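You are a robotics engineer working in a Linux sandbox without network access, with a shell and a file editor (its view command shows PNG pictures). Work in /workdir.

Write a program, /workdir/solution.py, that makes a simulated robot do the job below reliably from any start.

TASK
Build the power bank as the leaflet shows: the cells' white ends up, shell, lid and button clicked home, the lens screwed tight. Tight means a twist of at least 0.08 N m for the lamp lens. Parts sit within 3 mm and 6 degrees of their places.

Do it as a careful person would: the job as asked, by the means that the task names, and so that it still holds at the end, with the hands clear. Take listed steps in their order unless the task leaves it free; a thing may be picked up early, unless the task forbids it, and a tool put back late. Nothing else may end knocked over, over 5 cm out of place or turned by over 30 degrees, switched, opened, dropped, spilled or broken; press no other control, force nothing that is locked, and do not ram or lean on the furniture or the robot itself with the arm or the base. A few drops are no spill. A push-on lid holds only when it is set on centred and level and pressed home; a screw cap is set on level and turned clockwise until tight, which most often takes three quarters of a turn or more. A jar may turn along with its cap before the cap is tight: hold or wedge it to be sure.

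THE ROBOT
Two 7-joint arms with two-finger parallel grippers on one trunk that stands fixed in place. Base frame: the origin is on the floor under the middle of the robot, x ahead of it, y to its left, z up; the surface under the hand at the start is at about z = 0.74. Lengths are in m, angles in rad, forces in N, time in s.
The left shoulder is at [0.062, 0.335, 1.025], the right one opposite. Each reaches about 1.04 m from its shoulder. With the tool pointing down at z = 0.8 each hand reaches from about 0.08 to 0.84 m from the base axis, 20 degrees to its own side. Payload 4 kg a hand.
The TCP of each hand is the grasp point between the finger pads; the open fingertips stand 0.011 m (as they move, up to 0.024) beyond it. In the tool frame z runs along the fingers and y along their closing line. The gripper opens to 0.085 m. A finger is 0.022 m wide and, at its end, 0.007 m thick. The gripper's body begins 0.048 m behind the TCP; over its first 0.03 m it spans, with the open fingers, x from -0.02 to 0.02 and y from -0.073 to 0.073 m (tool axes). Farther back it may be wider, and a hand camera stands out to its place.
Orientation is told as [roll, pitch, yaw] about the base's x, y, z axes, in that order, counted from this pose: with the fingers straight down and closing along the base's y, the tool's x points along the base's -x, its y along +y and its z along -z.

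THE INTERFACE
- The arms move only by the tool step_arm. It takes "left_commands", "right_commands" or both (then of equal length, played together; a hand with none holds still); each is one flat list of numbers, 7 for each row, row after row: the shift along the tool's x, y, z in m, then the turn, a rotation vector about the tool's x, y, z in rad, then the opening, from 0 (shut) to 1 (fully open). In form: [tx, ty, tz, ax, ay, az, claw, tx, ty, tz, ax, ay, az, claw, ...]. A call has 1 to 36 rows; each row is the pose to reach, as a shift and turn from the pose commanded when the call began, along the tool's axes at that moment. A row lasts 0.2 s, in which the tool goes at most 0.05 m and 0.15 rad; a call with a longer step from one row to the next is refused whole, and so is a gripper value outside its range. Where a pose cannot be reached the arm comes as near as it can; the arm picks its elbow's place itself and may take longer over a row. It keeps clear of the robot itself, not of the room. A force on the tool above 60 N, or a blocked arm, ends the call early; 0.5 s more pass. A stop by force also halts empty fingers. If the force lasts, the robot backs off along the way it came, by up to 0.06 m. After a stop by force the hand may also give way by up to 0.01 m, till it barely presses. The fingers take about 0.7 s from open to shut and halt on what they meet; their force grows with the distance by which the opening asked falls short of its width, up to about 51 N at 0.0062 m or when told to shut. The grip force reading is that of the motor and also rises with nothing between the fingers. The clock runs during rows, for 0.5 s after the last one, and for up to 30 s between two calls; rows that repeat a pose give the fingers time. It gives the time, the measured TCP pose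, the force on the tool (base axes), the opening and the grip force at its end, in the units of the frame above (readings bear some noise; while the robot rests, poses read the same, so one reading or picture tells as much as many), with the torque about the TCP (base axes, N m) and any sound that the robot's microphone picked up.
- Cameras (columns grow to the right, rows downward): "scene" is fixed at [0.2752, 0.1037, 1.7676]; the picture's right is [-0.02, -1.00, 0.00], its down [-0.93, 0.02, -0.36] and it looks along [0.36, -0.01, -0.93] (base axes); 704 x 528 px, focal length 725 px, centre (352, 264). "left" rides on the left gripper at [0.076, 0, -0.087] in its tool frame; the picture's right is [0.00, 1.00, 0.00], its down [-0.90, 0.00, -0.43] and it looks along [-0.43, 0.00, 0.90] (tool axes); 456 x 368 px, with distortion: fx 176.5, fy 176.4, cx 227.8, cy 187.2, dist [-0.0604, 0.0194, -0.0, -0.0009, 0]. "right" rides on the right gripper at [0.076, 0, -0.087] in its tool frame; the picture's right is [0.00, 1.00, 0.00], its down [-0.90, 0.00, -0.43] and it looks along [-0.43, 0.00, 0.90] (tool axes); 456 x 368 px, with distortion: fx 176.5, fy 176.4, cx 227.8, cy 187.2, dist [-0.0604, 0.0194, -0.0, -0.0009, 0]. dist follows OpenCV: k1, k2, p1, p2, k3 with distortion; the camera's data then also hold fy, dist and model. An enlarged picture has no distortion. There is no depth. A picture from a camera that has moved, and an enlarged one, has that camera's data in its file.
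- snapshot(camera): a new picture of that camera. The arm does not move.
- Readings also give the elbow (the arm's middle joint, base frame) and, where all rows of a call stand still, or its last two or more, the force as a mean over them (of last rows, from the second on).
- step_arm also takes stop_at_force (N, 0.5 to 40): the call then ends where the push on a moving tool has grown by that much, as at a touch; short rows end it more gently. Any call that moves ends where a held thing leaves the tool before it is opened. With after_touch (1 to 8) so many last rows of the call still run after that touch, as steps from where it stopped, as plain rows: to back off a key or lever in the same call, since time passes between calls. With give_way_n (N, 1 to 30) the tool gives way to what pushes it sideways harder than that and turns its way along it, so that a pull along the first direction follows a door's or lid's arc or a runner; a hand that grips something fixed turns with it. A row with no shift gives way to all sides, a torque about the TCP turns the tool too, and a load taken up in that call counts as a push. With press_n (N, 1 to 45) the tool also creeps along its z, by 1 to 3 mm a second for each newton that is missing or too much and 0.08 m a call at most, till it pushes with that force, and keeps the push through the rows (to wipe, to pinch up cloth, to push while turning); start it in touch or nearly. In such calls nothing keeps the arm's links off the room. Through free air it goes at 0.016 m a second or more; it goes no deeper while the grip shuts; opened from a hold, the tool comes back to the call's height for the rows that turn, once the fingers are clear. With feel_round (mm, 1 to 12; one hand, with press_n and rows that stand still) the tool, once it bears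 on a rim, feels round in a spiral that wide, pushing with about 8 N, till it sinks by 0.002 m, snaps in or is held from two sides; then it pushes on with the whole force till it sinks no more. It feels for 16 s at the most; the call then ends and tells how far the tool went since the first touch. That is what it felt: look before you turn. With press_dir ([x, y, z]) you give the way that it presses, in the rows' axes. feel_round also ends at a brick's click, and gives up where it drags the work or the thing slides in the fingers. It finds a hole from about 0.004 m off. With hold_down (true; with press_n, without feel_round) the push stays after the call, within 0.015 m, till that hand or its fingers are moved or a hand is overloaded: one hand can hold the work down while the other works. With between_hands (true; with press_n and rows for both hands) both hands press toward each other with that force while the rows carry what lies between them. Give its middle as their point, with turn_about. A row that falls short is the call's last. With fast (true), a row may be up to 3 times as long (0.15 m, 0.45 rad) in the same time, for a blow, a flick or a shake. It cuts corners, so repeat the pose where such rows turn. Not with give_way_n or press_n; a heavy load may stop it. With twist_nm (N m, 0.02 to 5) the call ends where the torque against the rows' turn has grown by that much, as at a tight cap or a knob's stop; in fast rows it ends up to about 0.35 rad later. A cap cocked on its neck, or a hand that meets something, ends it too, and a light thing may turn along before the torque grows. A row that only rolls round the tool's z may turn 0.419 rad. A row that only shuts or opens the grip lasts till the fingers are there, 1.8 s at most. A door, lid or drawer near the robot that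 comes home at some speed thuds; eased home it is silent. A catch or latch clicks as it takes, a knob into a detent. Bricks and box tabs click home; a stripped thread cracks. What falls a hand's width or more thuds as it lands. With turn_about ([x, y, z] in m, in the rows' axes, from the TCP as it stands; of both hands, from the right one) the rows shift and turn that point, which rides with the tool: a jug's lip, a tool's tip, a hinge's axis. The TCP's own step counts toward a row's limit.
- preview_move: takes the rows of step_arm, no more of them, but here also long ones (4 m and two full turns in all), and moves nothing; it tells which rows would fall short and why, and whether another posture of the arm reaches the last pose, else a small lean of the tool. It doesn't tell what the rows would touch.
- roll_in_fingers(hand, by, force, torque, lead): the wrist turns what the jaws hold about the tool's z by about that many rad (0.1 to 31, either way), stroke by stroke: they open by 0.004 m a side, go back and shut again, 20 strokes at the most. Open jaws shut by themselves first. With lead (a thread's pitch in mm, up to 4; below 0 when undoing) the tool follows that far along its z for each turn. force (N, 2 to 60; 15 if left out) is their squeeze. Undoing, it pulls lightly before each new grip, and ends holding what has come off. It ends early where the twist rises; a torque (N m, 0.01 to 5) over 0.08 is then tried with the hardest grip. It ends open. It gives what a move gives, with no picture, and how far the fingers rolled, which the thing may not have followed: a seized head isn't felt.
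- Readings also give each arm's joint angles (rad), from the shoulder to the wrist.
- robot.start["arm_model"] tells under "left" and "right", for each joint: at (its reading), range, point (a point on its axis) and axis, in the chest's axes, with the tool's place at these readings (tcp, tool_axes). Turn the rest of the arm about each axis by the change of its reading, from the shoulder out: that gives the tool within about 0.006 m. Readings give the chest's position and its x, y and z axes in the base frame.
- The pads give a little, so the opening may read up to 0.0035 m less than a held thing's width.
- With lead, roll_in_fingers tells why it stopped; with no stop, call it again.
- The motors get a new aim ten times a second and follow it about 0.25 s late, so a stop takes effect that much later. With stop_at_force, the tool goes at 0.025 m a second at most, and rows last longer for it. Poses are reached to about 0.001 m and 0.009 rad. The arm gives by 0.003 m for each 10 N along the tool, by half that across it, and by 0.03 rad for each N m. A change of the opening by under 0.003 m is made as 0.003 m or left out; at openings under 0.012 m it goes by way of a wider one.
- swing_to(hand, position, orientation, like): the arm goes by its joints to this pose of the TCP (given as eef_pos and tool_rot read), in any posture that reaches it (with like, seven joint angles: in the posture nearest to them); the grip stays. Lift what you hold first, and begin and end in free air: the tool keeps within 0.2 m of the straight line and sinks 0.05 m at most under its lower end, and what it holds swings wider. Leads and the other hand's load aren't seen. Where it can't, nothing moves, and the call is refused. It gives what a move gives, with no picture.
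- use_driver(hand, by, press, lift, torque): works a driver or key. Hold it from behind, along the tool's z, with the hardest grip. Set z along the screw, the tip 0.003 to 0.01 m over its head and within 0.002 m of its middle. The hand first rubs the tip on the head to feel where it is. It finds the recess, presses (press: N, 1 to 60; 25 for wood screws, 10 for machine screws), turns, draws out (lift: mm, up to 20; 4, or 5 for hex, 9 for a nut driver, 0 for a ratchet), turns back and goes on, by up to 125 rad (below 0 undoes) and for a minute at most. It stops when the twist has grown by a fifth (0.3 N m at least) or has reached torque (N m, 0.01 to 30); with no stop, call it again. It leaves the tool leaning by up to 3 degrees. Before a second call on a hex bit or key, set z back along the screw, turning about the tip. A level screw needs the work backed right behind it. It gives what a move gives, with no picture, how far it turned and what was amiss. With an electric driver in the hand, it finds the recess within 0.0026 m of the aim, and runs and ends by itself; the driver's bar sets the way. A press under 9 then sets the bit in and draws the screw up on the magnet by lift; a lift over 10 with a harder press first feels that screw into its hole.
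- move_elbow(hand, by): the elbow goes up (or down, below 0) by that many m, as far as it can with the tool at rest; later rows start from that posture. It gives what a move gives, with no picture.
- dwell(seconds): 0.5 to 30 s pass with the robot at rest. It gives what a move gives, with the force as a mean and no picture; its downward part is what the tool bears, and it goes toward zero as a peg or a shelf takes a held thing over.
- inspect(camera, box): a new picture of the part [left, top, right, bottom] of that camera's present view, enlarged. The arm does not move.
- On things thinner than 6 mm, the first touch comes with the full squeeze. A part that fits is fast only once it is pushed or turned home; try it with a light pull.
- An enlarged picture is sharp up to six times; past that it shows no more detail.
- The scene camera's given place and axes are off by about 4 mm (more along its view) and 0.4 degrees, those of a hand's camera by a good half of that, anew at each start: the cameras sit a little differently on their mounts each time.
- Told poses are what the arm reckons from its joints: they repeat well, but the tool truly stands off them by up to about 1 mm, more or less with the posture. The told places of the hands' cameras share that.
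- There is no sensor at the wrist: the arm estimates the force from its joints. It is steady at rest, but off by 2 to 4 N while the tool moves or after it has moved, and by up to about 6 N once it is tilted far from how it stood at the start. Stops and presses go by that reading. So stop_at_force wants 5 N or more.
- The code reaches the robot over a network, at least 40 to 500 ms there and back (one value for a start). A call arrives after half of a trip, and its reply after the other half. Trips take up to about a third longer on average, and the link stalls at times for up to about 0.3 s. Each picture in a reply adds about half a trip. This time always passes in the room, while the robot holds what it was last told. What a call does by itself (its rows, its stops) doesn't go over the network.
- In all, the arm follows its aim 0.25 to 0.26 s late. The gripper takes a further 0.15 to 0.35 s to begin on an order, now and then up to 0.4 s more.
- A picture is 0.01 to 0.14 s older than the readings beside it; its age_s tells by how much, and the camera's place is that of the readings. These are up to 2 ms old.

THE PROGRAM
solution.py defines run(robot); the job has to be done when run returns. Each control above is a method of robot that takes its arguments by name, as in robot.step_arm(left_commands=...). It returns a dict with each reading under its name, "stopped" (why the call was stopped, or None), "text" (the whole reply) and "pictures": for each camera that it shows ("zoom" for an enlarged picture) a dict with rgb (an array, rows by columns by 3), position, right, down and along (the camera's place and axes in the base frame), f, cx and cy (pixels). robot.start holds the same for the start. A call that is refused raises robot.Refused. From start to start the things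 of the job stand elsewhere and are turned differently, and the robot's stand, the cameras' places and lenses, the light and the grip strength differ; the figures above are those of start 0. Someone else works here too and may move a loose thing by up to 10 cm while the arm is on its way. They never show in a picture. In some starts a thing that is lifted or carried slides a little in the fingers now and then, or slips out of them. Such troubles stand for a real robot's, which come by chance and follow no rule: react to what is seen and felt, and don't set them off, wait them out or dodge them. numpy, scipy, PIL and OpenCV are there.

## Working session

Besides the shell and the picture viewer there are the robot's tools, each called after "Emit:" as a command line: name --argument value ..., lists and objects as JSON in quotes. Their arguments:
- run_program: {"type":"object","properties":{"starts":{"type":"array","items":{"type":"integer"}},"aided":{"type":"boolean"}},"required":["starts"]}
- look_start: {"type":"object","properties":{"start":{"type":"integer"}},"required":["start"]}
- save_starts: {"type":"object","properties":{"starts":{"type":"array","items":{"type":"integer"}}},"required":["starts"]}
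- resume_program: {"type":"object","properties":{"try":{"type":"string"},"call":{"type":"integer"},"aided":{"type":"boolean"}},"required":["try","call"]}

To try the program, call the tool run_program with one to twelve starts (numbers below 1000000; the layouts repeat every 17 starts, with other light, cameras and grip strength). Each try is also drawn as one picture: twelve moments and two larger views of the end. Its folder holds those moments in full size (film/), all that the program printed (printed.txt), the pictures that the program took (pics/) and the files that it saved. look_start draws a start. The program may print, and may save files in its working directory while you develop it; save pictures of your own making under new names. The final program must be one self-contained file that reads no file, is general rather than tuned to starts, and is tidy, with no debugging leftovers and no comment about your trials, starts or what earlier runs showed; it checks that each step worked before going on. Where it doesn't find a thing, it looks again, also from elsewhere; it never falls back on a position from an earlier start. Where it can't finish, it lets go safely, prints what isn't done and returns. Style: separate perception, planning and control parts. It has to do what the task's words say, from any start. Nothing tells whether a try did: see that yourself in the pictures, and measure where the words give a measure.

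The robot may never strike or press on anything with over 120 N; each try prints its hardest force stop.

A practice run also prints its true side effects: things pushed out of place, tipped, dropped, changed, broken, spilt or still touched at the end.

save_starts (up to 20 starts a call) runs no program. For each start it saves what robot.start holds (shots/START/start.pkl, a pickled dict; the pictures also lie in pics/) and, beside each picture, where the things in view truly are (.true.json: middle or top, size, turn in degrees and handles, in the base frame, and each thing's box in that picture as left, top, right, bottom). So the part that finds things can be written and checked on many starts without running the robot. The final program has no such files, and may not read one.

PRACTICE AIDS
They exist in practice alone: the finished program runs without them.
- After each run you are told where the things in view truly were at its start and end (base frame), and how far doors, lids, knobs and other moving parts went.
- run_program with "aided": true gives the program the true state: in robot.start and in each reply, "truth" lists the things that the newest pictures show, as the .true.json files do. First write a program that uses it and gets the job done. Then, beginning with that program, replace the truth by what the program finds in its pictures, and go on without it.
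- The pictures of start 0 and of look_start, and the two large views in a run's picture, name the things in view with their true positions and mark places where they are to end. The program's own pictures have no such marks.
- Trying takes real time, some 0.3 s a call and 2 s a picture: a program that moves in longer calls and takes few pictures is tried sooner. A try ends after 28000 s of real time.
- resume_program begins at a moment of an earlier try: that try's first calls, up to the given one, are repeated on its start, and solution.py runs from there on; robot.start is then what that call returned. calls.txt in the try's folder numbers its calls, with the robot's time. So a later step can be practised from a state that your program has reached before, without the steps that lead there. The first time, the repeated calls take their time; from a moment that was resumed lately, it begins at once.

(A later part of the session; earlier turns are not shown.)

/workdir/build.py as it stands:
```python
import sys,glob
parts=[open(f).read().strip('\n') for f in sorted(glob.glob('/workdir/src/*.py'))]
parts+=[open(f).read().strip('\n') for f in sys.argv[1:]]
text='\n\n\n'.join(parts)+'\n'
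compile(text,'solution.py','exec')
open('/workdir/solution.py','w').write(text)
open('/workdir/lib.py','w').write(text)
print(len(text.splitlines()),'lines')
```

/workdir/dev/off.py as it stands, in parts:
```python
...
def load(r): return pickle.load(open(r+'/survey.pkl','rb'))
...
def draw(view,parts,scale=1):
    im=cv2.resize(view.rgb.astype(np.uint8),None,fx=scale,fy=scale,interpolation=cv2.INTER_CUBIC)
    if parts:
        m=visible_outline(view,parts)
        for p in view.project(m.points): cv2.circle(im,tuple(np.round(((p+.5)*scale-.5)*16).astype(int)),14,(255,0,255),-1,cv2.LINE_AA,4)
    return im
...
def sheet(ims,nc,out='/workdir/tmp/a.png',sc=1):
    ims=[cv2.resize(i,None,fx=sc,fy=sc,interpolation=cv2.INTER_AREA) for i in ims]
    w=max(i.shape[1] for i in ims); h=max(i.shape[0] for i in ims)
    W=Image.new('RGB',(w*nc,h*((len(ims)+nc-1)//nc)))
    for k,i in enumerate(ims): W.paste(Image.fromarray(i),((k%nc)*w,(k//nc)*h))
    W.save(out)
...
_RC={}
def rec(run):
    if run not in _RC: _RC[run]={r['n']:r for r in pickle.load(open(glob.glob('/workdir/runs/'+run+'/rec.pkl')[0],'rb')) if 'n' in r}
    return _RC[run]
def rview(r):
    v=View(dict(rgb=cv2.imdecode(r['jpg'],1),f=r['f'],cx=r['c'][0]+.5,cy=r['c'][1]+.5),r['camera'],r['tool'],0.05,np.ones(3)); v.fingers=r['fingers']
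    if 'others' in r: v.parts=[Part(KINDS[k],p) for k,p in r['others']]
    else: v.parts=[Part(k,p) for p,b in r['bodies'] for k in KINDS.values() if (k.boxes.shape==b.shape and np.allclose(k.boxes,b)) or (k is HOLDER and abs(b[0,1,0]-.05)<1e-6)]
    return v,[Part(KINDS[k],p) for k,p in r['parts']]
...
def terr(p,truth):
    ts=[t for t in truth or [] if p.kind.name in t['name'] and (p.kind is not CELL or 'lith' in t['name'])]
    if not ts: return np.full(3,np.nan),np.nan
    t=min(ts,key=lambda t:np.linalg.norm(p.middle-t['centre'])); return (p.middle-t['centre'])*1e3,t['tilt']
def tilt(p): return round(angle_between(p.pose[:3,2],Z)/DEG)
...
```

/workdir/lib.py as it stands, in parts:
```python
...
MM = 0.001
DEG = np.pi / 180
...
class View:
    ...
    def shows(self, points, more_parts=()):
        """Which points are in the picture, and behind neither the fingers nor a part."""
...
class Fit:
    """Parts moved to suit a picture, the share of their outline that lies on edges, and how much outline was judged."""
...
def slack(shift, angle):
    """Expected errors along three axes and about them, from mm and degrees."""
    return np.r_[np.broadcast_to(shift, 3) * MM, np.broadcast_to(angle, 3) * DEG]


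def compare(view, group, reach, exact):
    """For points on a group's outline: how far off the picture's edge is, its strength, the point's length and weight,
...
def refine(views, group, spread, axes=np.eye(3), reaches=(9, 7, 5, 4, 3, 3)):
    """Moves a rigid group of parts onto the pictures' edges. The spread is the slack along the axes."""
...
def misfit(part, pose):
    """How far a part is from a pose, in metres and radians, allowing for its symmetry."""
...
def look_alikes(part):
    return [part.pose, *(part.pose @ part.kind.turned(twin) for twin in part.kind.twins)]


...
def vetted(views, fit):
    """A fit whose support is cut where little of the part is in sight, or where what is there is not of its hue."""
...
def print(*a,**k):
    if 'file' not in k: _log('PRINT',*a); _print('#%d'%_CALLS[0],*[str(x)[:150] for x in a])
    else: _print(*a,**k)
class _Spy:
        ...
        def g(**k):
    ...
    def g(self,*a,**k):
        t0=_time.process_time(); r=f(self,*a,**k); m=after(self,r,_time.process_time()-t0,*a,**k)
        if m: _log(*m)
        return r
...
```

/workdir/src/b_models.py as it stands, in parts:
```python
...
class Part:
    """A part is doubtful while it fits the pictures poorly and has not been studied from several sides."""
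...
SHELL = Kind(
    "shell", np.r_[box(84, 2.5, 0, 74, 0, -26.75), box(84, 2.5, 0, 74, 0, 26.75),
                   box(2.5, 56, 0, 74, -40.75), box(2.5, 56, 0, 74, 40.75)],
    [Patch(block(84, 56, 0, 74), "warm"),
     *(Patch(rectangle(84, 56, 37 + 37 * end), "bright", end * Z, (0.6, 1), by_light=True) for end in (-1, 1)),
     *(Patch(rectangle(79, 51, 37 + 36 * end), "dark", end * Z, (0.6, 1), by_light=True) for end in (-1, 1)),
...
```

```bash
cd /workdir && cat dev/off.py dev/show.py dev/trace.py dev/over.py dev/t_loc.py
```

```text
# offline helpers
import sys,pickle,glob,time; sys.path.insert(0,'/workdir')
from lib import *
import lib
from PIL import Image
np.set_printoptions(suppress=True,precision=2,linewidth=170,legacy='1.25')
RUNS=sorted(glob.glob('/workdir/runs/01[12]_*'),key=lambda r:int(r.split('start')[1]))
def load(r): return pickle.load(open(r+'/survey.pkl','rb'))
def mk(p,mount=CAMERA_MOUNT,gains=(1,1,1)): return View(p['pic'],p['pose']@mount,p['pose'],p['w'],gains)
def draw(view,parts,scale=1):
    im=cv2.resize(view.rgb.astype(np.uint8),None,fx=scale,fy=scale,interpolation=cv2.INTER_CUBIC)
    if parts:
        m=visible_outline(view,parts)
        for p in view.project(m.points): cv2.circle(im,tuple(np.round(((p+.5)*scale-.5)*16).astype(int)),14,(255,0,255),-1,cv2.LINE_AA,4)
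    return im
def label(im,text):
    im=np.ascontiguousarray(im); cv2.putText(im,text,(3,14),0,.5,(0,0,0),3); cv2.putText(im,text,(3,14),0,.5,(255,255,0),1); return im
def sheet(ims,nc,out='/workdir/tmp/a.png',sc=1):
    ims=[cv2.resize(i,None,fx=sc,fy=sc,interpolation=cv2.INTER_AREA) for i in ims]
    w=max(i.shape[1] for i in ims); h=max(i.shape[0] for i in ims)
    W=Image.new('RGB',(w*nc,h*((len(ims)+nc-1)//nc)))
    for k,i in enumerate(ims): W.paste(Image.fromarray(i),((k%nc)*w,(k//nc)*h))
    W.save(out)
U6=np.r_[[MM]*3,[DEG]*3]
KINDS={k.name:k for k in (HOLDER,CELL,COVER,BOARD,SHELL,LID,LENS,BUTTON,STAND)}
_RC={}
def rec(run):
    if run not in _RC: _RC[run]={r['n']:r for r in pickle.load(open(glob.glob('/workdir/runs/'+run+'/rec.pkl')[0],'rb')) if 'n' in r}
    return _RC[run]
def rview(r):
    v=View(dict(rgb=cv2.imdecode(r['jpg'],1),f=r['f'],cx=r['c'][0]+.5,cy=r['c'][1]+.5),r['camera'],r['tool'],0.05,np.ones(3)); v.fingers=r['fingers']
    if 'others' in r: v.parts=[Part(KINDS[k],p) for k,p in r['others']]
    else: v.parts=[Part(k,p) for p,b in r['bodies'] for k in KINDS.values() if (k.boxes.shape==b.shape and np.allclose(k.boxes,b)) or (k is HOLDER and abs(b[0,1,0]-.05)<1e-6)]
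    return v,[Part(KINDS[k],p) for k,p in r['parts']]
def show(items,nc=3,sc=1,out='/workdir/tmp/a.png'):
    ims=[]
    for run,n in items:
        r=rec(run)[n]; v,p=rview(r); ims.append(label(draw(v,[q for q in p if q.kind.patches],1),'%s %d %s'%(run,n,r['tag'])))
    sheet(ims,nc,out,sc)
def terr(p,truth):
    ts=[t for t in truth or [] if p.kind.name in t['name'] and (p.kind is not CELL or 'lith' in t['name'])]
    if not ts: return np.full(3,np.nan),np.nan
    t=min(ts,key=lambda t:np.linalg.norm(p.middle-t['centre'])); return (p.middle-t['centre'])*1e3,t['tilt']
def tilt(p): return round(angle_between(p.pose[:3,2],Z)/DEG)
def world(run,n,nbuilt=None):
    """Bench and planner as they were at sweep record n."""
    r=rec(run)[n]; assert r['tag']=='sweep'; b=Bench(r['mat'])
    for k,p in r['parts']:
        part=Part(KINDS[k],p,True)
        if part.kind is STAND: b.fixtures.append(part)
        elif part.kind is HOLDER or b.built: b.built.append(part)
        else: b.loose.append(part)
    s=pickle.load(open('/workdir/shots/%d/start.pkl'%(int(run.split('start')[1])%17),'rb'))
    chest=make_pose(s["chest position"],np.transpose(s["chest axes"]))
    return b,Planner(b,{sd:Kinematics(s['arm_model'][sd],chest) for sd in Planner.SIDES})
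def sweep_at(run,call):
    import re
    ls=[l.split() for l in open(glob.glob('/workdir/runs/'+run+'/trace.txt')[0]) if ' sweep <' in l]
    return int([l for l in ls if int(l[0])<=call][-1][-1].strip('<>'))
def fixup(vs,b):
    """share the views' known parts, and tell the bench which are loose"""
    ps=vs[0].parts; hs=[p for p in ps if p.kind is HOLDER]
    for v in vs: v.parts=ps
    b.loose=[p for p in ps if p.kind not in (HOLDER,STAND) and not (hs and np.linalg.norm((p.middle-hs[0].middle)[:2])<.035)]
import sys; sys.path.insert(0,'/workdir/dev')
from off import *
# show.py [ncols scale] RUN:n,n RUN:n
a=sys.argv[1:]; nc,sc=3,1
if ':' not in a[0]: nc,sc,a=int(a[0]),float(a[1]),a[2:]
show([(x.split(':')[0],int(n)) for x in a for n in x.split(':')[1].split(',')],nc,sc)
# ---- dev tracing hooks
import pickle as _pk, time as _time, os as _os, sys as _sys, traceback as _tb
np.set_printoptions(suppress=True,precision=1,linewidth=200,legacy='1.25')
_LOG=open('trace.txt','w'); _N=[0]; _T=[0.0]; _TRUTH={}; _CALLS=[0]; _REC=[]; _ELB=[9.]; _MAT=[0.]
def _log(*a): print('%4d %5.0f'%(_CALLS[0],_T[0]),*a,file=_LOG,flush=True)
_print=print
def print(*a,**k):
    if 'file' not in k: _log('PRINT',*a); _print('#%d'%_CALLS[0],*[str(x)[:150] for x in a])
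    else: _print(*a,**k)
class _Spy:
    def __init__(s,r): s.r=r; s.start=r.start; s.Refused=r.Refused
    def __getattr__(s,n):
        f=getattr(s.r,n)
        def g(**k):
            r=f(**k); _CALLS[0]+=1; _T[0]=r.get('time',_T[0]); s.last=r
            if 'truth' in r: _TRUTH['now']=r['truth']
            t=r.get('text','')
            if r.get('stopped') or 'heard' in t: _log('    reply',n,(r.get('stopped') or '')[:170],[l for l in t.split('\n') if 'heard' in l])
            if 'press_n' in k:
                sd='left' if 'left_commands' in k else 'right'; _log('  press',k['press_n'],np.array(r[sd+'_eef_pos'])*1e3,'F',np.array(r[sd+'_force']),'w%.1f'%(r[sd+'_width']*1e3))
            if 'right_elbow' in r: _REC.append(dict(call=_CALLS[0],**{x:r[x] for x in r if x.startswith(('left_','right_'))})); _ELB[0]=min(_ELB[0],r['right_elbow'][1])
            if n=='dwell': _log('    dwell')
            if n=='roll_in_fingers': _log('    rolled',r.get('fingers rolled'),r.get('strokes'),r.get('left_eef_pos'),r.get('right_eef_pos'))
            return r
        return g
def _save(view,parts,tag,**extra):
    _N[0]+=1
    _REC.append(dict(n=_N[0],tag=tag,jpg=cv2.imencode('.png',view.rgb.astype(np.uint8))[1],f=view.focal,c=view.centre,camera=view.camera,tool=view.tool,fingers=view.fingers,parts=[(p.kind.name,p.pose) for p in parts],others=[(p.kind.name,p.pose) for p in view.parts],truth=_TRUTH.get('now'),**extra))
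    return '<%d>'%_N[0]
def _err(p):
    ts=[t for t in _TRUTH.get('now') or [] if p.kind.name in t['name'] and (p.kind is not CELL or 'lith' in t['name'])]
    if not ts: return ''
    t=min(ts,key=lambda t:np.linalg.norm(p.middle-t['centre'])); return 'err%s tilt %s'%((p.middle-t['centre'])*1e3,t['tilt'])
def _d(p): return '%s %s t%.0f'%(p.kind.name,p.middle*1e3,angle_between(p.pose[:3,2],Z)/DEG)
_U=np.r_[[MM]*3,[DEG]*3]
_identify=identify
def identify(view,bench,kinds,point):
    f=_identify(view,bench,kinds,point)
    if not f.parts: _log("  identify",_save(view,[],"identify",kinds=[k.name for k in kinds],point=point,mat=bench.mat),"none"); return f
    p=f.parts[0]
    _log('  identify',_save(view,[p],'identify',kinds=[k.name for k in kinds],point=point,mat=bench.mat),_d(p),'s%.2f'%f.support,_err(p) if f.support>.4 else len(kinds)); return f
_locate=locate
def locate(views,bench,kind,point,radius,hints):
    t0=_time.process_time(); f=_locate(views,bench,kind,point,radius,hints)
    _log('  LOCATE',kind.name,*[_save(v,f.parts,'locate',kind=kind.name,point=point,mat=bench.mat,hints=[h.pose for h in hints],call0=_CALLS[0],radius=radius) for v in views],*([_d(f.parts[0]),'s%.2f e%.0f'%(f.support,f.extent),_err(f.parts[0])] if f.parts else []),'%.0fs'%(_time.process_time()-t0)); return f
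_masks=colour_masks
def colour_masks(view,bench):
    _log('  sweep',_save(view,bench.things(),'sweep',mat=bench.mat)); return _masks(view,bench)
_fit_held=fit_held
def fit_held(view,guess):
    f=_fit_held(view,guess); T=inverse(view.tool); a=T@guess.pose; b=T@aligned(f.parts[0],guess.pose)
    _log('  held',_save(view,f.parts,'held',guess=guess.pose),guess.kind.name,'s%.2f'%f.support,(apply(b,guess.kind.middle)-apply(a,guess.kind.middle))*1e3,turn_vector(b[:3,:3]@a[:3,:3].T)/DEG,_err(f.parts[0])); return f
_cb=Scout.check_built
def check_built(self,part):
    global polish
    keep=polish; got=[]
    def spy(views,*a): got.append(views[0]); return keep(views,*a)
    polish=spy
    try: f=_cb(self,part)
    finally: polish=keep
    _log('  built',_save(got[0],f.parts,'built',guess=part.pose),part.kind.name,'s%.2f e%.0f'%(f.support,f.extent),difference(part.pose,f.pose)/_U,_err(f.parts[0])); return f
Scout.check_built=check_built
def _wrap(cls,name,after):
    f=getattr(cls,name)
    def g(self,*a,**k):
        t0=_time.process_time(); r=f(self,*a,**k); m=after(self,r,_time.process_time()-t0,*a,**k)
        if m: _log(*m)
        return r
    setattr(cls,name,g)
_tl=lambda T:round(angle_between(T[:3,2],-Z)/DEG)
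_wrap(Planner,'next_leg',lambda s,l,dt,parts,seat:('LEG',_d(l.part),l.side,'w%.0f'%(l.grip.width*1e3),'%d>%d'%(_tl(l.tool),_tl(l.goal@l.grip.tool)),l.ending,apply(l.goal,l.part.kind.middle)*1e3 if l.ending!='seating' else '','c%.1f %.1fs'%(l.cost,dt)) if l else('NO LEG',))
_wrap(Arm,'feel_to',lambda s,r,dt,goal,**k:('  feel',r,s.side[0],'left',(s.pose[:3,3]-goal[:3,3])*1e3,'F',np.array(s.link.robot.last[s.side+'_force']),'w%.1f'%(s.width*1e3),'q',s.joints))
_wrap(Builder,'take',lambda s,r,dt,leg:('  took w%.1f'%(s.robot.arm.width*1e3),))
_wrap(Builder,'note_built',lambda s,r,dt,seat,*a,**k:('INSTALLED',seat.kind.name))
_wrap(Scout,'examine',lambda s,r,dt,p:('  examined',_d(p),p.told_apart))
_wrap(Scout,'check',lambda s,r,dt,p:('  checked',_d(p),_err(p),'doubt' if p.doubtful else '','' if r else 'GONE') if p.studied or p.doubtful or not r else None)
_wrap(Robot,'set_up',lambda s,r,dt:_MAT.__setitem__(0,s.bench.mat[1,3]))
_wrap(Arm,'swing',lambda s,r,dt,g:('  swing',s.side,s.joints))
_wrap(Arm,'calibrate',lambda s,r,dt:('cal',difference(CAMERA_MOUNT,s.mount)/_U))
_travel=Robot.travel
def travel(self,goal):
    a=self.arm; p0,q0=a.pose,a.joints
    try: return _travel(self,goal)
    except Trouble as t:
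        _log('MISS',a.side,str(t)[:60],'goal',goal[:3,3]*1e3,'t%d'%_tl(goal),'miss',difference(a.pose,a.kinematics.drawn_in(goal))/_U,'q0',q0,'q',a.joints,'ik',a.kinematics.joints(goal),repr(a.link.robot.last.get('text',''))[:300]); _REC.append(dict(miss=goal,start=p0,q0=q0,q=a.joints,end=a.pose,side=a.side)); raise
Robot.travel=travel
_run=run
def run(robot):
    try: _run(_Spy(robot))
    except Exception: _log(_tb.format_exc()); _print(_tb.format_exc()[-900:])
    finally: _pk.dump(_REC,open('rec.pkl','wb')); _print('calls',_CALLS[0],'sim %.0f cpu %.0f elbow-wall %.2f'%(_T[0],_time.process_time(),_ELB[0]-_MAT[0]+.61))
# ---- dev: lets each kind of part go just over its seat, to practise the recovery; caps the shell's press ladder
_DROPPED=Counter(); _RNG=[]
_line_up=Builder.line_up
def line_up(self,seat,base,spin,above):
    goal=_line_up(self,seat,base,spin,above); arm=self.robot.arm; load=self.robot.load
    if not _RNG: _RNG.append(np.random.default_rng(int(abs(arm.mount[0,3])*1e9)%100000))
    rng=_RNG[0]; k=seat.kind.name
    if _DROPPED[k] or seat.kind is CELL and rng.random()>.35: return goal
    _DROPPED[k]+=1
    h=rng.uniform(.1,1)*(above-goal[2,3]); low=h<above-goal[2,3]-8*MM
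    off=np.r_[rng.normal(0,1,2)*(0 if low else 2*MM),h]
    arm.move(shifted(goal,off)@inverse(load.pose),pace=.1)
    o=arm.opening; arm.set_opening(arm.width+.005); arm.move(arm.pose@make_pose(-.04*Z),pace=.4); arm.set_opening(o)
    _log('DROP',k,off*1e3); raise Trouble('let go')
Builder.line_up=line_up
_advance=Builder.advance; _CNT=Counter()
def advance(self,seat):
    _CNT[seat]+=1
    if _CNT[seat]>9: raise Failure('gave up')
    return _advance(self,seat)
Builder.advance=advance
_puc=Arm.press_until_click; _play=Arm.play; _CAP=[0]
def press_until_click(self):
    if not 50*MM<self.width<60*MM: return _puc(self)
    for force in (15,20,25,30,35,40,45):
        def play(poses,**k):
            poses=list(poses)
            if k.get('press_n',0)>15: return None
            if k.get('press_n')==15: k['press_n']=force
            r=_play(self,poses,**k)
            if not k: _log('  extra push after',force,self.link.snapped,np.array(self.link.robot.last[self.side+'_force']))
            return r
        self.play=play
        try:
            if _puc(self): return True
        finally: del self.play
    return False
Arm.press_until_click=press_until_click
# replays recorded studies: t_loc.py RUN[:kind[:from-to]] ...
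import sys; sys.path.insert(0,'/workdir/dev')
from off import *
import collections,os
for a in sys.argv[1:]:
    run,kind,rng=(a.split(':')+['',''])[:3]; G=collections.defaultdict(list); lo,hi=map(int,rng.split('-')) if rng else (0,9999)
    for n,r in rec(run).items():
        if r['tag']=='locate' and kind in r['kind'] and lo<=n<=hi: G[r['call0']].append(r)
    for rs in G.values():
        r=rs[0]; K=KINDS[r['kind']]; vs=[rview(x)[0] for x in rs]; t0=time.time(); b,_=world(run,sweep_at(run,r['call0']))
        fixup(vs,b)
        f=locate(vs,b,K,r['point'],r.get('radius',float(os.environ.get('SPREAD',15))*MM+.6*K.radius),[Part(K,h) for h in r['hints']])
        ts=[t['centre'] for x in rs for t in x['truth'] if K.name in t['name']]
        d=min([np.linalg.norm((np.array(t)-r['point'])[:2]) for t in ts],default=9)
        print(run,r['n'],K.name,'true at %.0f'%(d*1e3),*(['s%.2f e%.0f ev%.0f'%(f.support,f.extent,f.evidence),tilt(f.parts[0]),*[np.round(x) for x in terr(f.parts[0],rs[-1]['truth'])]] if f.parts else []),'%.0fs'%(time.time()-t0),flush=True)
```

```bash
cd /workdir && sed -n 278,302p src/c_worldfind.py && sed -n 1,72p src/c_vision.py
```

```text
def locate(views, bench, kind, point, radius, hints):
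    """The best fit to several views of a part within a radius of a point: in any attitude on the floor, on top of
    what is there, or fallen onto a seat."""
    grain, others = max(kind.radius / 15, radius / 45), obstacles(views, bench, point)
    near = [part for part in others if np.linalg.norm((part.middle - point)[:2]) < radius + part.kind.radius]
    top = max((part.skin[:, 2].max() for part in near), default=0)
    starts = [*hints, *(start for guesses in resting_guesses(views[0], bench, kind, views[0].project(point))
                        for start in search(views, guesses, radius, grain, tries=3))]
    seated = [part for part in bench.seated(kind) if np.linalg.norm((part.middle - point)[:2]) < radius + 0.04]
    starts += seated
    levels = [float(bench.floor(point))] + ([top] if top > MAT_TOP + 15 * MM else [])
    places = [(np.r_[point[:2], level], radius) for level in levels]
    places += [(part.pose[:3, 3], 0.7 * kind.radius) for part in seated if kind is not CELL]
    for place, spread in places:
        guesses = tumbled_guesses(kind, place)
        blanked = [part for part in others
                   if part.middle[2] > place[2] and not part.doubtful and part.kind is not STAND]
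        found = search(views, guesses, spread, grain, Z, np.arange(-9 * MM, 22 * MM, 2 * grain), 40, blanked)
        likely = (part for part in found
                  if vetted(views, Fit([part], 1)).support > 0.7 and bench.has_room(part, others, 8 * MM))
        starts += itertools.islice(likely, 8)
    fits = sorted((fit_near(views, start, 2 * grain) for start in starts), key=lambda fit: -fit.evidence)
    fits += [fit_near(views, Part(kind, fit.pose @ kind.turned(np.pi * X)), 4 * grain) for fit in fits[:3]]
    return best_possible(fits, bench, others)
# ======================================================================================== perception: fitting shapes

class View:
    """An enlarged (so undistorted) picture, the poses of its camera and tool, and the parts that may be in the way."""

    def __init__(self, picture, camera, tool, opening, gains):
        self.rgb = np.minimum(np.float32(picture["rgb"]) * np.float32(gains), 255)
        self.focal = picture["f"]
        self.centre = np.array([picture["cx"], picture["cy"]]) - 0.5
        self.size = np.array(self.rgb.shape[1::-1])
        self.camera, self.tool, self.eye = camera, tool, camera[:3, 3]
        self.fingers = tool, np.r_[finger_boxes(opening), PALM_BOXES[:1]] + np.array([[-MM], [MM]])
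        self.parts, self._channels = [], {}

    def without(self, part):
        """The same view, in which a known part is not taken to hide anything."""
        view = copy.copy(self)
        view.parts = [other for other in self.parts if other is not part]
        return view

    def project(self, points):
        local = (points - self.eye) @ self.camera[:3, :3]
        return self.focal * local[..., :2] / np.maximum(local[..., 2:], 1e-3) + self.centre

    def rays(self, pixels):
        """Directions through pixels, of unit length along the camera's axis."""
        flat = (np.asarray(pixels, float) - self.centre) / self.focal
        return np.concatenate([flat, np.ones_like(flat[..., :1])], -1) @ self.camera[:3, :3].T

    def on_plane(self, pixels, height):
        rays = self.rays(pixels)
        return self.eye + rays * (height - self.eye[2]) / np.minimum(rays[..., 2:], -1e-3)

    def scale(self, point):
        """Pixels per metre at a point."""
        return self.focal / max((point - self.eye) @ self.camera[:3, 2], 1e-3)

    def shows(self, points, more_parts=()):
        """Which points are in the picture, and behind neither the fingers nor a part."""
        pixels = self.project(points)
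        shown = ((pixels >= 3) & (pixels <= self.size - 4)).all(-1)
        for pose, boxes in (self.fingers, *(part.body for part in (*self.parts, *more_parts))):
            eye, rays = (self.eye - pose[:3, 3]) @ pose[:3, :3], (points - self.eye) @ pose[:3, :3] + 1e-12
            crossings = (boxes[:, :, None] - eye) / rays
            enter, leave = crossings.min(1).max(-1), crossings.max(1).min(-1)
            shown &= ~((enter < leave) & (enter < 0.995) & (leave > 0)).any(0)
        return shown

    def silhouette(self, bodies, margin=0.0):
        mask = np.zeros(self.size[::-1], np.uint8)
        for pose, boxes in bodies:
            for low, high in boxes:
                corners = apply(pose, box_corners(low - margin, high + margin))
                if ((corners - self.eye) @ self.camera[:3, 2]).max() > 0:
                    cv2.fillConvexPoly(mask, cv2.convexHull(np.int32(self.project(corners).clip(-9000, 9000))), 1)
        return mask > 0

    def channel(self, name):
        if name not in self._channels:
            self._channels[name] = cv2.GaussianBlur(CHANNELS[name](self.rgb), (0, 0), 0.9)
        return self._channels[name]

    def sample(self, name, pixels):
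        where = np.float32(pixels).reshape(len(pixels), -1, 2)
        values = cv2.remap(self.channel(name), where, None, cv2.INTER_LINEAR, borderMode=cv2.BORDER_REPLICATE)
        return values.reshape(*pixels.shape[:-1], -1)


@dataclass
class Outline:
    """Points on the outlines of some patches, with their outward directions and the lengths they stand for."""
    patches: list
```

```bash
cd /workdir && python3 build.py && cp solution.py tmp/solution_plain_043.py && awk 'length>120' solution.py | wc -l; ls runs | tail -12; grep -n "" runs/042_start118/trace.txt | sed -n '/LOCATE shell/,+14p' | cut -c1-220 | head -60
```

```text
2228 lines
0
036_start146
036_start147
037_start2
038_start136
039_start136
040_start138
040_start140
041_start140
042_start117
042_start118
042_start132
042_start133
160: 338   716   LOCATE shell <98> <99> <100> shell [594.5  30.  796.1] t180 s0.65 e188 err[-0.5  0.   0.1] tilt 0 24s
161: 338   716 LEG shell [594.5  30.  796.1] t0 right w56 0>0 seating  c0.4 0.2s
162: 342   749   identify <101> none
163: 342   749   checked shell [594.5  30.  796.1] t0 err[-0.5  0.   0.1] tilt 0  GONE
164: 345   756   sweep <102>
165: 355   774   LOCATE shell <103> <104> <105> shell [594.6  30.1 796.5] t0 s0.75 e188 err[-0.4  0.1  0.5] tilt 0 24s
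166: 355   774 LEG shell [594.6  30.1 796.5] t0 right w56 0>0 seating  c0.4 0.2s
167: 359   807   identify <106> none
168: 359   807   checked shell [594.6  30.1 796.5] t0 err[-0.4  0.1  0.5] tilt 0  GONE
169: 362   814   sweep <107>
170: 372   832   LOCATE shell <108> <109> <110> shell [594.7  30.  796.3] t0 s0.71 e188 err[-0.3  0.   0.3] tilt 0 24s
171: 372   832 LEG shell [594.7  30.  796.3] t0 right w56 0>0 seating  c0.4 0.2s
172: 376   865   identify <111> none
173: 376   865   checked shell [594.7  30.  796.3] t0 err[-0.3  0.   0.3] tilt 0  GONE
174: 379   873   sweep <112>
175: 389   890   LOCATE shell <113> <114> <115> shell [594.4  30.1 796.3] t180 s0.79 e188 err[-0.6  0.1  0.3] tilt 0 23s
176: 389   890 LEG shell [594.4  30.1 796.3] t0 right w56 0>0 seating  c0.4 0.2s
177: 393   922   identify <116> none
178: 393   922   checked shell [594.4  30.1 796.3] t0 err[-0.6  0.1  0.3] tilt 0  GONE
179: 396   930   sweep <117>
180: 406   947   LOCATE shell <118> <119> <120> shell [594.6  30.1 796.2] t0 s0.71 e188 err[-0.4  0.1  0.2] tilt 0 21s
181: 406   947 LEG shell [594.6  30.1 796.2] t0 right w56 0>0 seating  c0.4 0.2s
182: 410   977   identify <121> none
183: 410   977   checked shell [594.6  30.1 796.2] t0 err[-0.4  0.1  0.2] tilt 0  GONE
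184: 413   984   sweep <122>
185: 423  1002   LOCATE shell <123> <124> <125> shell [594.6  30.1 796.2] t180 s0.71 e188 err[-0.4  0.1  0.2] tilt 0 22s
186: 423  1002 LEG shell [594.6  30.1 796.2] t0 right w56 0>0 seating  c0.4 0.2s
187: 427  1033   identify <126> none
188: 427  1033   checked shell [594.6  30.1 796.2] t0 err[-0.4  0.1  0.2] tilt 0  GONE
189: 430  1040   sweep <127>
190: 440  1058   LOCATE shell <128> <129> <130> shell [594.4  30.  796.1] t0 s0.72 e188 err[-0.6  0.   0.1] tilt 0 22s
191: 440  1058 LEG shell [594.4  30.  796.1] t0 right w56 0>0 seating  c0.4 0.2s
192: 444  1088   identify <131> none
193: 444  1088   checked shell [594.4  30.  796.1] t0 err[-0.6  0.   0.1] tilt 0  GONE
194: 444  1088 PRINT Stopped: gave up. Not done: shell, lid, lens, button.
195: 446  1096   swing right [-0.2  0.2 -0.   1.6  0.   1.3  1.7]
```

```bash
cd /workdir && cat > dev/t_118.py <<'EOF'
import sys; sys.path.insert(0,'/workdir/dev')
from off import *
run='042_start118'
ims=[]
for nl,nc in ((98,101),(103,106),(108,111)):
    v,_=rview(rec(run)[nc]); _,ps=rview(rec(run)[nl]); p=ps[0]
    print([ (q.kind.name) for q in v.parts])
    for flip in look_alikes(p):
        q=Part(SHELL,flip)
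        f=refine([v],[q],slack((2,2,.7),1.5)); g=vetted([v],f)
        pts=q.middle+.85*(q.skin-q.middle)
        print(nc,tilt(q),'shows',v.shows(q.skin).mean().round(2),v.shows(pts).mean().round(2),'s',round(f.support,2),round(f.extent),'vetted',round(g.support,2), np.round(np.array(misfit(f.parts[0],q.pose))/[MM,DEG],1))
    ims.append(draw(v,f.parts,1.5))
sheet(ims,3)
EOF
python3 dev/t_118.py; sed -n '/^SHELL/,/^LID/p' src/b_models.py
```

```text
['lens', 'holder', 'cell', 'cell', 'cell', 'cell', 'cell', 'cell', 'cover', 'board', "board's stand"]
101 180 shows 0.53 0.22 s 0.89 77 vetted 0.4 [0.1 0.1]
101 0 shows 0.53 0.22 s 0.89 77 vetted 0.4 [0.1 0.1]
['lens', 'holder', 'cell', 'cell', 'cell', 'cell', 'cell', 'cell', 'cover', 'board', "board's stand"]
106 0 shows 0.53 0.29 s 0.89 77 vetted 0.47 [0.3 0.1]
106 180 shows 0.53 0.29 s 0.89 77 vetted 0.47 [0.3 0.1]
['lens', 'holder', 'cell', 'cell', 'cell', 'cell', 'cell', 'cell', 'cover', 'board', "board's stand"]
111 0 shows 0.53 0.27 s 0.87 77 vetted 0.4 [0.3 0.1]
111 180 shows 0.53 0.27 s 0.87 77 vetted 0.4 [0.3 0.1]
SHELL = Kind(
    "shell", np.r_[box(84, 2.5, 0, 74, 0, -26.75), box(84, 2.5, 0, 74, 0, 26.75),
                   box(2.5, 56, 0, 74, -40.75), box(2.5, 56, 0, 74, 40.75)],
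    [Patch(block(84, 56, 0, 74), "warm"),
     *(Patch(rectangle(84, 56, 37 + 37 * end), "bright", end * Z, (0.6, 1), by_light=True) for end in (-1, 1)),
     *(Patch(rectangle(79, 51, 37 + 36 * end), "dark", end * Z, (0.6, 1), by_light=True) for end in (-1, 1)),
     *(Patch(grid((-42, 42), [28 * side], (0, 74)) * MM, "warm", side * Y, (0.6, 1)) for side in (-1, 1))],
    hues=("warm",), tops=(Z, Y, X), twins=(np.pi * Y,),
    mark=Mark(LETTERING, LETTERING * [1, 1, -1] + 74 * MM * Z, np.sign(LETTERING * Y), "dark", 0.04))
LID = Kind(
```

View /workdir/tmp/a.png

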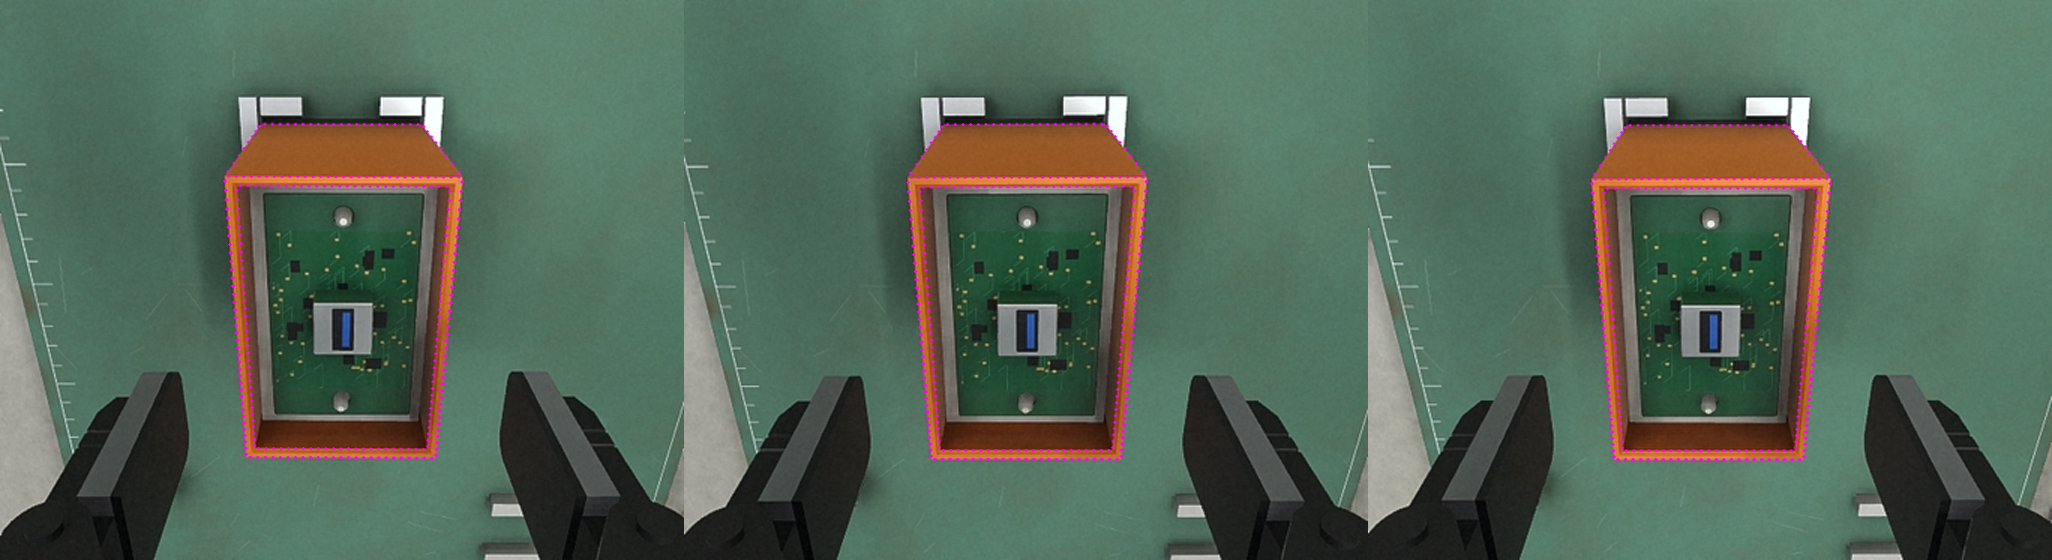

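```bash
cd /workdir && sed -n '/DROP cover/,+42p' runs/042_start133/trace.txt | cut -c1-200; sed -n '/def viewpoint/,/^    def /p' src/e_planner.py; python3 dev/show.py 3 1 042_start133:72,73,74
```

```text
 230   437 DROP cover [0.  0.  8.8]
 230   437 PRINT cover: let go
 235   446   sweep <69>
 236   446   identify <70> lens [813.2 194.8 759.8] t90 s0.43 err[ 32.2 346.8   4.8] tilt 0
 237   446   identify <71> lens [819.2  96.9 759.8] t87 s0.43 err[ 38.2 248.9   4.8] tilt 0
 250   479   LOCATE cover <72> <73> <74> cover [807.3 101.9 765.5] t54 s0.75 e113 err[162.3 -28.1 -52.5] tilt 0 16s
 250   479 LEG cover [807.3 101.9 765.5] t54 left w77 21>58 tipping [661.1 339.4 761.8] c1.3 4.2s
 254   507   identify <75> cover [828.3  80.8 755. ] t0 s0.33 1
 254   507   checked cover [807.3 101.9 765.5] t54 err[162.3 -28.1 -52.5] tilt 0  GONE
 258   516   sweep <76>
 259   516   identify <77> lens [811.1 135.5 759.8] t90 s0.41 err[ 30.1 287.5   4.8] tilt 0
 272   547   LOCATE cover <78> <79> <80> cover [802.3 121.8 759.6] t127 s0.76 e113 err[157.3  -8.2 -58.4] tilt 0 17s
 272   547 LEG cover [802.3 121.8 759.6] t127 left w11 47>58 tipping [661.1 339.4 775.1] c3.2 2.8s
 276   578   sweep <81>
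 279   581   checked cover [802.3 121.8 759.6] t127 err[157.3  -8.2 -58.4] tilt 0  
 280   581   sweep <82>
 282   586   feel True l left [-0.5 -0.2 -0.2] F [-1.7  3.5 -1.4] w23.1 q [-0.2  1.1 -0.3  1.4 -1.2  0.4 -0.2]
 283   588 PRINT cover: the fingers did not get hold of the cover
 289   601   sweep <83>
 290   601   identify <84> lens [811.4 145.3 760.2] t87 s0.42 err[ 30.4 297.3   5.2] tilt 0
 291   601   identify <85> cover [804.6  11.7 757.7] t6 s0.47 err[ 159.6 -118.3  -60.3] tilt 0
 303   636   LOCATE cover <86> <87> <88> cover [800.9 130.4 775.4] t56 s0.66 e116 err[155.9   0.4 -42.6] tilt 0 20s
 303   636 LEG cover [800.9 130.4 775.4] t56 left w77 19>58 tipping [661.1 339.4 761.8] c1.3 3.2s
 307   666   identify <89> cover [825.8 132.3 755. ] t0 s0.20 1
 307   666   checked cover [800.9 130.4 775.4] t56 err[155.9   0.4 -42.6] tilt 0  GONE
 311   676   sweep <90>
 312   676   identify <91> lens [811.1 144.3 759.8] t90 s0.42 err[ 30.1 296.3   4.8] tilt 0
 324   706   LOCATE cover <92> <93> <94> cover [803.6 169.2 771.1] t55 s0.57 e115 err[158.6  39.2 -46.9] tilt 0 19s
 324   706 LEG cover [803.6 169.2 771.1] t55 left w77 21>58 tipping [661.1 339.4 761.8] c1.3 3.4s
 328   736   identify <95> cover [827.1 171.4 759.9] t21 s0.31 1
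 328   736   checked cover [803.6 169.2 771.1] t55 err[158.6  39.2 -46.9] tilt 0  GONE
 332   745   sweep <96>
 345   772   LOCATE cover <97> <98> <99> cover [806.5 219.2 756.2] t128 s0.78 e99 err[161.5  89.2 -61.8] tilt 0 24s
 345   772 LEG cover [806.5 219.2 756.2] t128 left w11 49>58 tipping [661.1 339.4 775.1] c3.2 2.7s
 349   810   sweep <100>
 352   813   checked cover [806.5 219.2 756.2] t128 err[161.5  89.2 -61.8] tilt 0  
 353   813   sweep <101>
 355   818   feel True l left [-0.5  0.1 -0.2] F [-0.6  3.7 -1.1] w22.9 q [-0.4  1.1 -0.4  1.4 -1.1  0.4 -0.2]
 356   820 PRINT cover: the fingers did not get hold of the cover
 362   833   sweep <102>
 374   860   LOCATE cover <103> <104> <105> cover [802.7 150.6 778. ] t55 s0.70 e88 err[157.7  20.6 -40. ] tilt 0 26s
 374   860 LEG cover [802.7 150.6 778. ] t55 left w77 20>58 tipping [661.1 339.4 761.8] c1.3 3.4s
 378   896   identify <106> cover [828.1 131.9 754.9] t0 s0.37 1
    def viewpoint(self, point, height, bearing, slant, active):
        """An arm, by choice the active one, and an upright tool pose that see a point from about a bearing.

        What is out of reach for that is seen at a greater slant.
        """
        yaws = np.arange(0, 2 * np.pi, 15 * DEG)
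        terrain, hand = Terrain(self.bench, self.bench.things()), np.r_[PALM_CLOUD, finger_cloud(FULL_OPENING)]
        for slope in np.tan(np.arange(slant, 46 * DEG, 15 * DEG)):
            tools = np.array([tool_down(point + height * (Z - slope * turn(yaw * Z) @ X), yaw) for yaw in yaws])
            tools = tools @ make_pose(-CAMERA_MOUNT[:3, 3])
            costs = np.array([self.strain(side, tools) + 0.3 * (side != active) for side in self.SIDES])
            clear = terrain.clearance(tools, hand, 15 * MM) > 20 * MM
            costs += np.where(clear, np.abs(wrap(yaws + np.pi - bearing)), np.inf)
            if np.isfinite(costs).any():
                arm, best = np.unravel_index(costs.argmin(), costs.shape)
                return self.SIDES[arm], tools[best]
        return None

    def look_past_load(self, side, over, opening, load):
```

View /workdir/tmp/a.png

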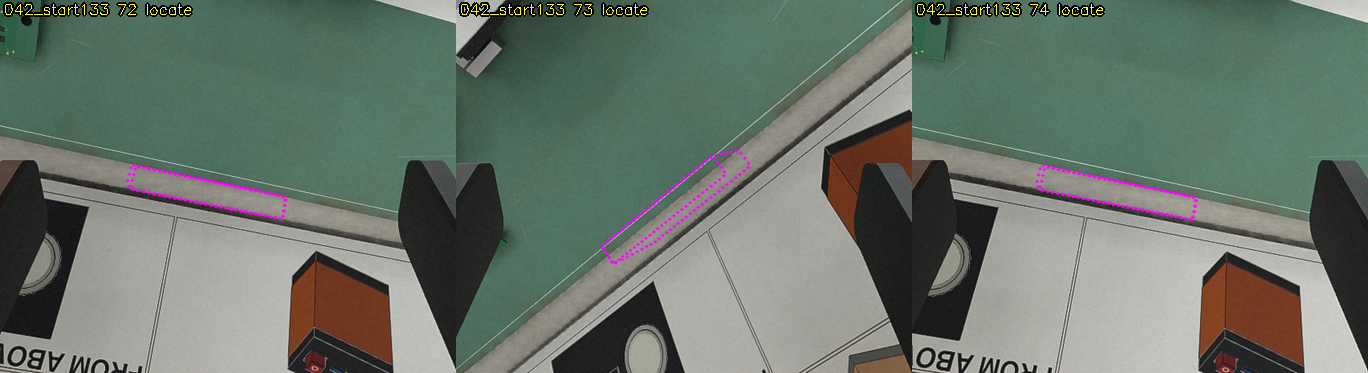

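```bash
cd /workdir && nproc && ls runs/*/rec.pkl | wc -l && cat > dev/t_dir.py <<'EOF'
import sys; sys.path.insert(0,'/workdir/dev')
from off import *
import off, collections, scipy.linalg
def weakest(views,part):
    cols=zip(*(compare(v,[part],3,True) for v in views))
    offs,st,length,shares,by_shift,by_turn=map(np.concatenate,cols)
    if length.sum()<40: return 0,0
    score=st*np.exp(-(offs/1.6)**4)
    d=by_shift[:,:2]/np.linalg.norm(by_shift,axis=1,keepdims=True)
    A=d.T*shares@d; B=d.T*(shares*score)@d
    return shares@score/shares.sum(), scipy.linalg.eigh(B,A+1e-6*np.eye(2),eigvals_only=True)[0]
out=[]
for run in sys.argv[2:]:
    try: R=rec(run)
    except Exception as e: continue
    G=collections.defaultdict(list)
    for n,r in R.items():
        if r['tag']=='locate' and r['parts']: G['l',r['call0']].append(r)
        if r['tag']=='identify' and r['parts']: G['i',n].append(r)
    for key,rs in G.items():
        try:
            vs=[rview(x)[0] for x in rs]; p=rview(rs[0])[1][0]
            s,w=weakest(vs,p); sv=vetted(vs,Fit([p],s)).support
        except Exception as e: continue
        if sv>.44:
            e=terr(p,rs[-1]['truth'])[0]
            out.append((run,rs[0]['n'],key[0],p.kind.name,sv,w,np.linalg.norm(e)))
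    off._RC.clear()
pickle.dump(out,open(sys.argv[1],'wb'))
EOF
ls runs | grep -E '^0(2[0-9]|3[0-9]|4[0-9])_' > tmp/rl.txt; wc -l tmp/rl.txt; split -n r/4 -d tmp/rl.txt tmp/rl_; for i in 0 1 2 3; do OMP_NUM_THREADS=1 timeout 550 python3 dev/t_dir.py tmp/dir$i.pkl $(cat tmp/rl_0$i) & done; wait; ls -la tmp/dir?.pkl
```

```text
2
104
107 tmp/rl.txt
-rw-r--r-- 1 agent agent 75973 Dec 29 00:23 tmp/dir0.pkl
-rw-r--r-- 1 agent agent 66155 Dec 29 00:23 tmp/dir1.pkl
-rw-r--r-- 1 agent agent 67240 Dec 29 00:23 tmp/dir2.pkl
-rw-r--r-- 1 agent agent 64249 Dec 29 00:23 tmp/dir3.pkl
```

```bash
cd /workdir && cat > tmp/dirs.py <<'EOF'
import pickle,numpy as np,collections
np.set_printoptions(suppress=True,precision=2,linewidth=170,legacy='1.25')
D=sum((pickle.load(open('tmp/dir%d.pkl'%i,'rb')) for i in range(4)),[])
print(len(D))
for t in 'il':
  for k in sorted({d[3] for d in D}):
    x=[d for d in D if d[2]==t and d[3]==k and d[4]>=.48]
    if x: print(t,k,len(x),np.percentile([d[5] for d in x],[0,1,5,25,50]))
low=[d for d in D if d[4]>=.48 and d[5]<.3]
for d in sorted(low,key=lambda d:d[5]): print(d[0],d[1],d[2],d[3],'s%.2f w%.2f e%.0f'%d[4:])
EOF
python3 tmp/dirs.py
```

```text
3828
i board 281 [0.22 0.27 0.65 0.84 0.92]
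i button 374 [0.   0.19 0.34 0.77 0.97]
i cell 1330 [0.   0.01 0.47 0.95 0.96]
i cover 219 [0.2  0.31 0.48 0.87 0.96]
i holder 75 [1. 1. 1. 1. 1.]
i lens 277 [0.03 0.12 0.26 0.69 0.8 ]
i lid 241 [0.01 0.19 0.45 0.8  0.86]
i shell 390 [0.27 0.3  0.46 0.89 0.98]
l board 39 [0.26 0.28 0.34 0.65 0.86]
l button 116 [0.15 0.29 0.39 0.49 0.57]
l cell 50 [0.51 0.54 0.6  0.75 0.88]
l cover 59 [0.11 0.12 0.14 0.19 0.73]
l lens 51 [0.43 0.44 0.47 0.52 0.67]
l lid 46 [0.51 0.56 0.62 0.7  0.88]
l shell 67 [0.41 0.42 0.43 0.66 0.93]
022_start51 449 i button s0.49 w0.00 e106
022_start51 748 i cell s0.50 w0.00 e360
035_start117 259 i cell s0.50 w0.01 e187
024_start66 138 i cell s0.49 w0.01 e187
022_start51 153 i cell s0.49 w0.01 e357
022_start51 711 i cell s0.50 w0.01 e363
024_start66 303 i cell s0.49 w0.01 e186
022_start51 747 i cell s0.49 w0.01 e340
022_start51 639 i cell s0.50 w0.01 e358
022_start51 362 i cell s0.50 w0.01 e359
035_start118 173 i cell s0.50 w0.01 e181
022_start51 676 i cell s0.50 w0.01 e359
035_start117 378 i cell s0.50 w0.01 e189
030_start131 92 i cell s0.52 w0.01 enan
020_start60 92 i lid s0.54 w0.01 e177
024_start64 188 i cell s0.51 w0.01 e217
029_start121 99 i cell s0.49 w0.01 enan
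034_start72 286 i cell s0.49 w0.01 e186
029_start115 43 i cell s0.52 w0.01 enan
025_start68 134 i cell s0.50 w0.01 e222
024_start64 189 i cell s0.53 w0.01 e199
022_start63 94 i cell s0.60 w0.01 e152
025_start64 253 i cell s0.53 w0.01 e172
034_start123 448 i cell s0.54 w0.02 e179
027_start85 59 i cell s0.49 w0.02 enan
030_start128 80 i cell s0.52 w0.02 enan
025_start69 79 i cell s0.54 w0.02 e162
025_start68 109 i cell s0.49 w0.02 e213
025_start64 181 i cell s0.53 w0.02 e174
025_start69 151 i cell s0.55 w0.03 e168
025_start64 220 i cell s0.54 w0.03 e170
035_start119 16 i lens s0.63 w0.03 e171
034_start123 190 i cell s0.53 w0.03 e178
025_start69 150 i cell s0.48 w0.03 e194
034_start123 128 i cell s0.49 w0.03 e187
042_start132 187 i cell s0.49 w0.04 e185
035_start117 38 i cell s0.67 w0.05 e130
027_start83 55 i cell s0.49 w0.05 enan
022_start51 621 i button s0.52 w0.06 e105
029_start117 38 i cell s0.67 w0.06 enan
022_start51 275 i button s0.51 w0.06 e103
039_start136 21 i lens s0.55 w0.06 e170
042_start132 102 l cover s0.92 w0.11 e127
039_start136 9 i lens s0.63 w0.11 e171
035_start132 252 i lens s0.50 w0.12 e162
039_start136 55 i lens s0.54 w0.13 e226
035_start132 236 l cover s0.53 w0.13 e316
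042_start132 122 l cover s0.54 w0.13 e192
034_start123 106 i lens s0.55 w0.14 e37
035_start132 313 l cover s0.50 w0.14 e14
035_start132 199 l cover s0.54 w0.15 e315
025_start69 255 l button s0.50 w0.15 enan
029_start122 54 i button s0.58 w0.15 enan
035_start132 272 l cover s0.54 w0.16 e315
021_start55 16 i lid s0.48 w0.16 e5
035_start132 362 l cover s0.55 w0.16 e315
035_start132 356 l cover s0.53 w0.17 e43
042_start132 94 l cover s0.62 w0.17 e177
042_start132 116 l cover s0.50 w0.17 e169
042_start132 108 l cover s0.58 w0.17 e148
035_start132 125 l cover s0.53 w0.17 e315
035_start132 162 l cover s0.53 w0.17 e319
039_start136 56 i lens s0.56 w0.17 e281
029_start119 16 i lens s0.57 w0.18 enan
024_start64 143 i lid s0.56 w0.18 e20
042_start133 72 l cover s0.75 w0.18 e173
042_start133 92 l cover s0.57 w0.19 e170
021_start53 69 l cover s0.69 w0.19 e60
042_start132 119 l cover s0.52 w0.20 e179
042_start133 85 i cover s0.50 w0.20 e208
042_start133 78 l cover s0.76 w0.20 e168
027_start85 16 i lens s0.72 w0.20 enan
021_start55 107 i button s0.51 w0.20 e242
021_start55 178 i lid s0.53 w0.20 e6
035_start132 307 l cover s0.51 w0.21 e315
027_start85 55 i lens s0.49 w0.21 enan
026_start72 5 i cell s0.56 w0.21 enan
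021_start56 245 i board s0.49 w0.22 e3
040_start138 89 i lens s0.62 w0.22 e248
030_start124 105 i lens s0.48 w0.22 enan
042_start133 109 l cover s0.59 w0.23 e165
021_start55 112 i button s0.52 w0.23 e242
042_start133 86 l cover s0.66 w0.23 e162
034_start72 105 i lid s0.50 w0.23 e15
021_start56 208 i board s0.49 w0.23 e3
021_start55 132 i button s0.52 w0.23 e242
021_start55 137 i button s0.54 w0.24 e243
039_start136 18 i lens s0.49 w0.24 e664
021_start55 97 i button s0.54 w0.24 e242
042_start133 97 l cover s0.78 w0.24 e195
021_start55 87 i button s0.53 w0.24 e242
021_start55 82 i button s0.53 w0.25 e242
024_start66 182 i button s0.58 w0.25 e152
042_start133 115 l cover s0.75 w0.26 e172
021_start56 103 l board s0.68 w0.26 e81
039_start136 58 i lens s0.58 w0.26 e241
034_start72 5 i cell s0.64 w0.26 e70
042_start117 44 i lens s0.55 w0.26 e537
021_start56 133 i board s0.51 w0.26 e3
021_start56 151 i board s0.51 w0.27 e3
021_start54 139 i cell s0.54 w0.27 e9
021_start55 117 i button s0.55 w0.27 e242
022_start51 135 i button s0.50 w0.27 e97
022_start51 729 i button s0.50 w0.27 e98
025_start69 142 i lid s0.54 w0.27 e10
021_start54 157 i cell s0.54 w0.27 e2
030_start133 72 i shell s0.61 w0.27 enan
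021_start55 92 i button s0.55 w0.28 e242
029_start113 84 i lens s0.50 w0.28 enan
035_start132 346 i lens s0.50 w0.28 e257
021_start55 122 i button s0.56 w0.29 e242
029_start113 85 i lens s0.53 w0.29 enan
029_start113 96 i lens s0.52 w0.29 enan
021_start54 215 i cover s0.48 w0.29 e268
035_start117 320 l button s0.57 w0.29 e45
026_start73 45 i cover s0.50 w0.29 enan
021_start55 102 i button s0.57 w0.29 e242
021_start54 120 i cell s0.57 w0.29 e2
021_start54 263 i shell s0.68 w0.30 e7
035_start132 359 l cover s0.53 w0.30 e42
042_start118 78 i lens s0.50 w0.30 e266
021_start54 273 i shell s0.68 w0.30 e7
```

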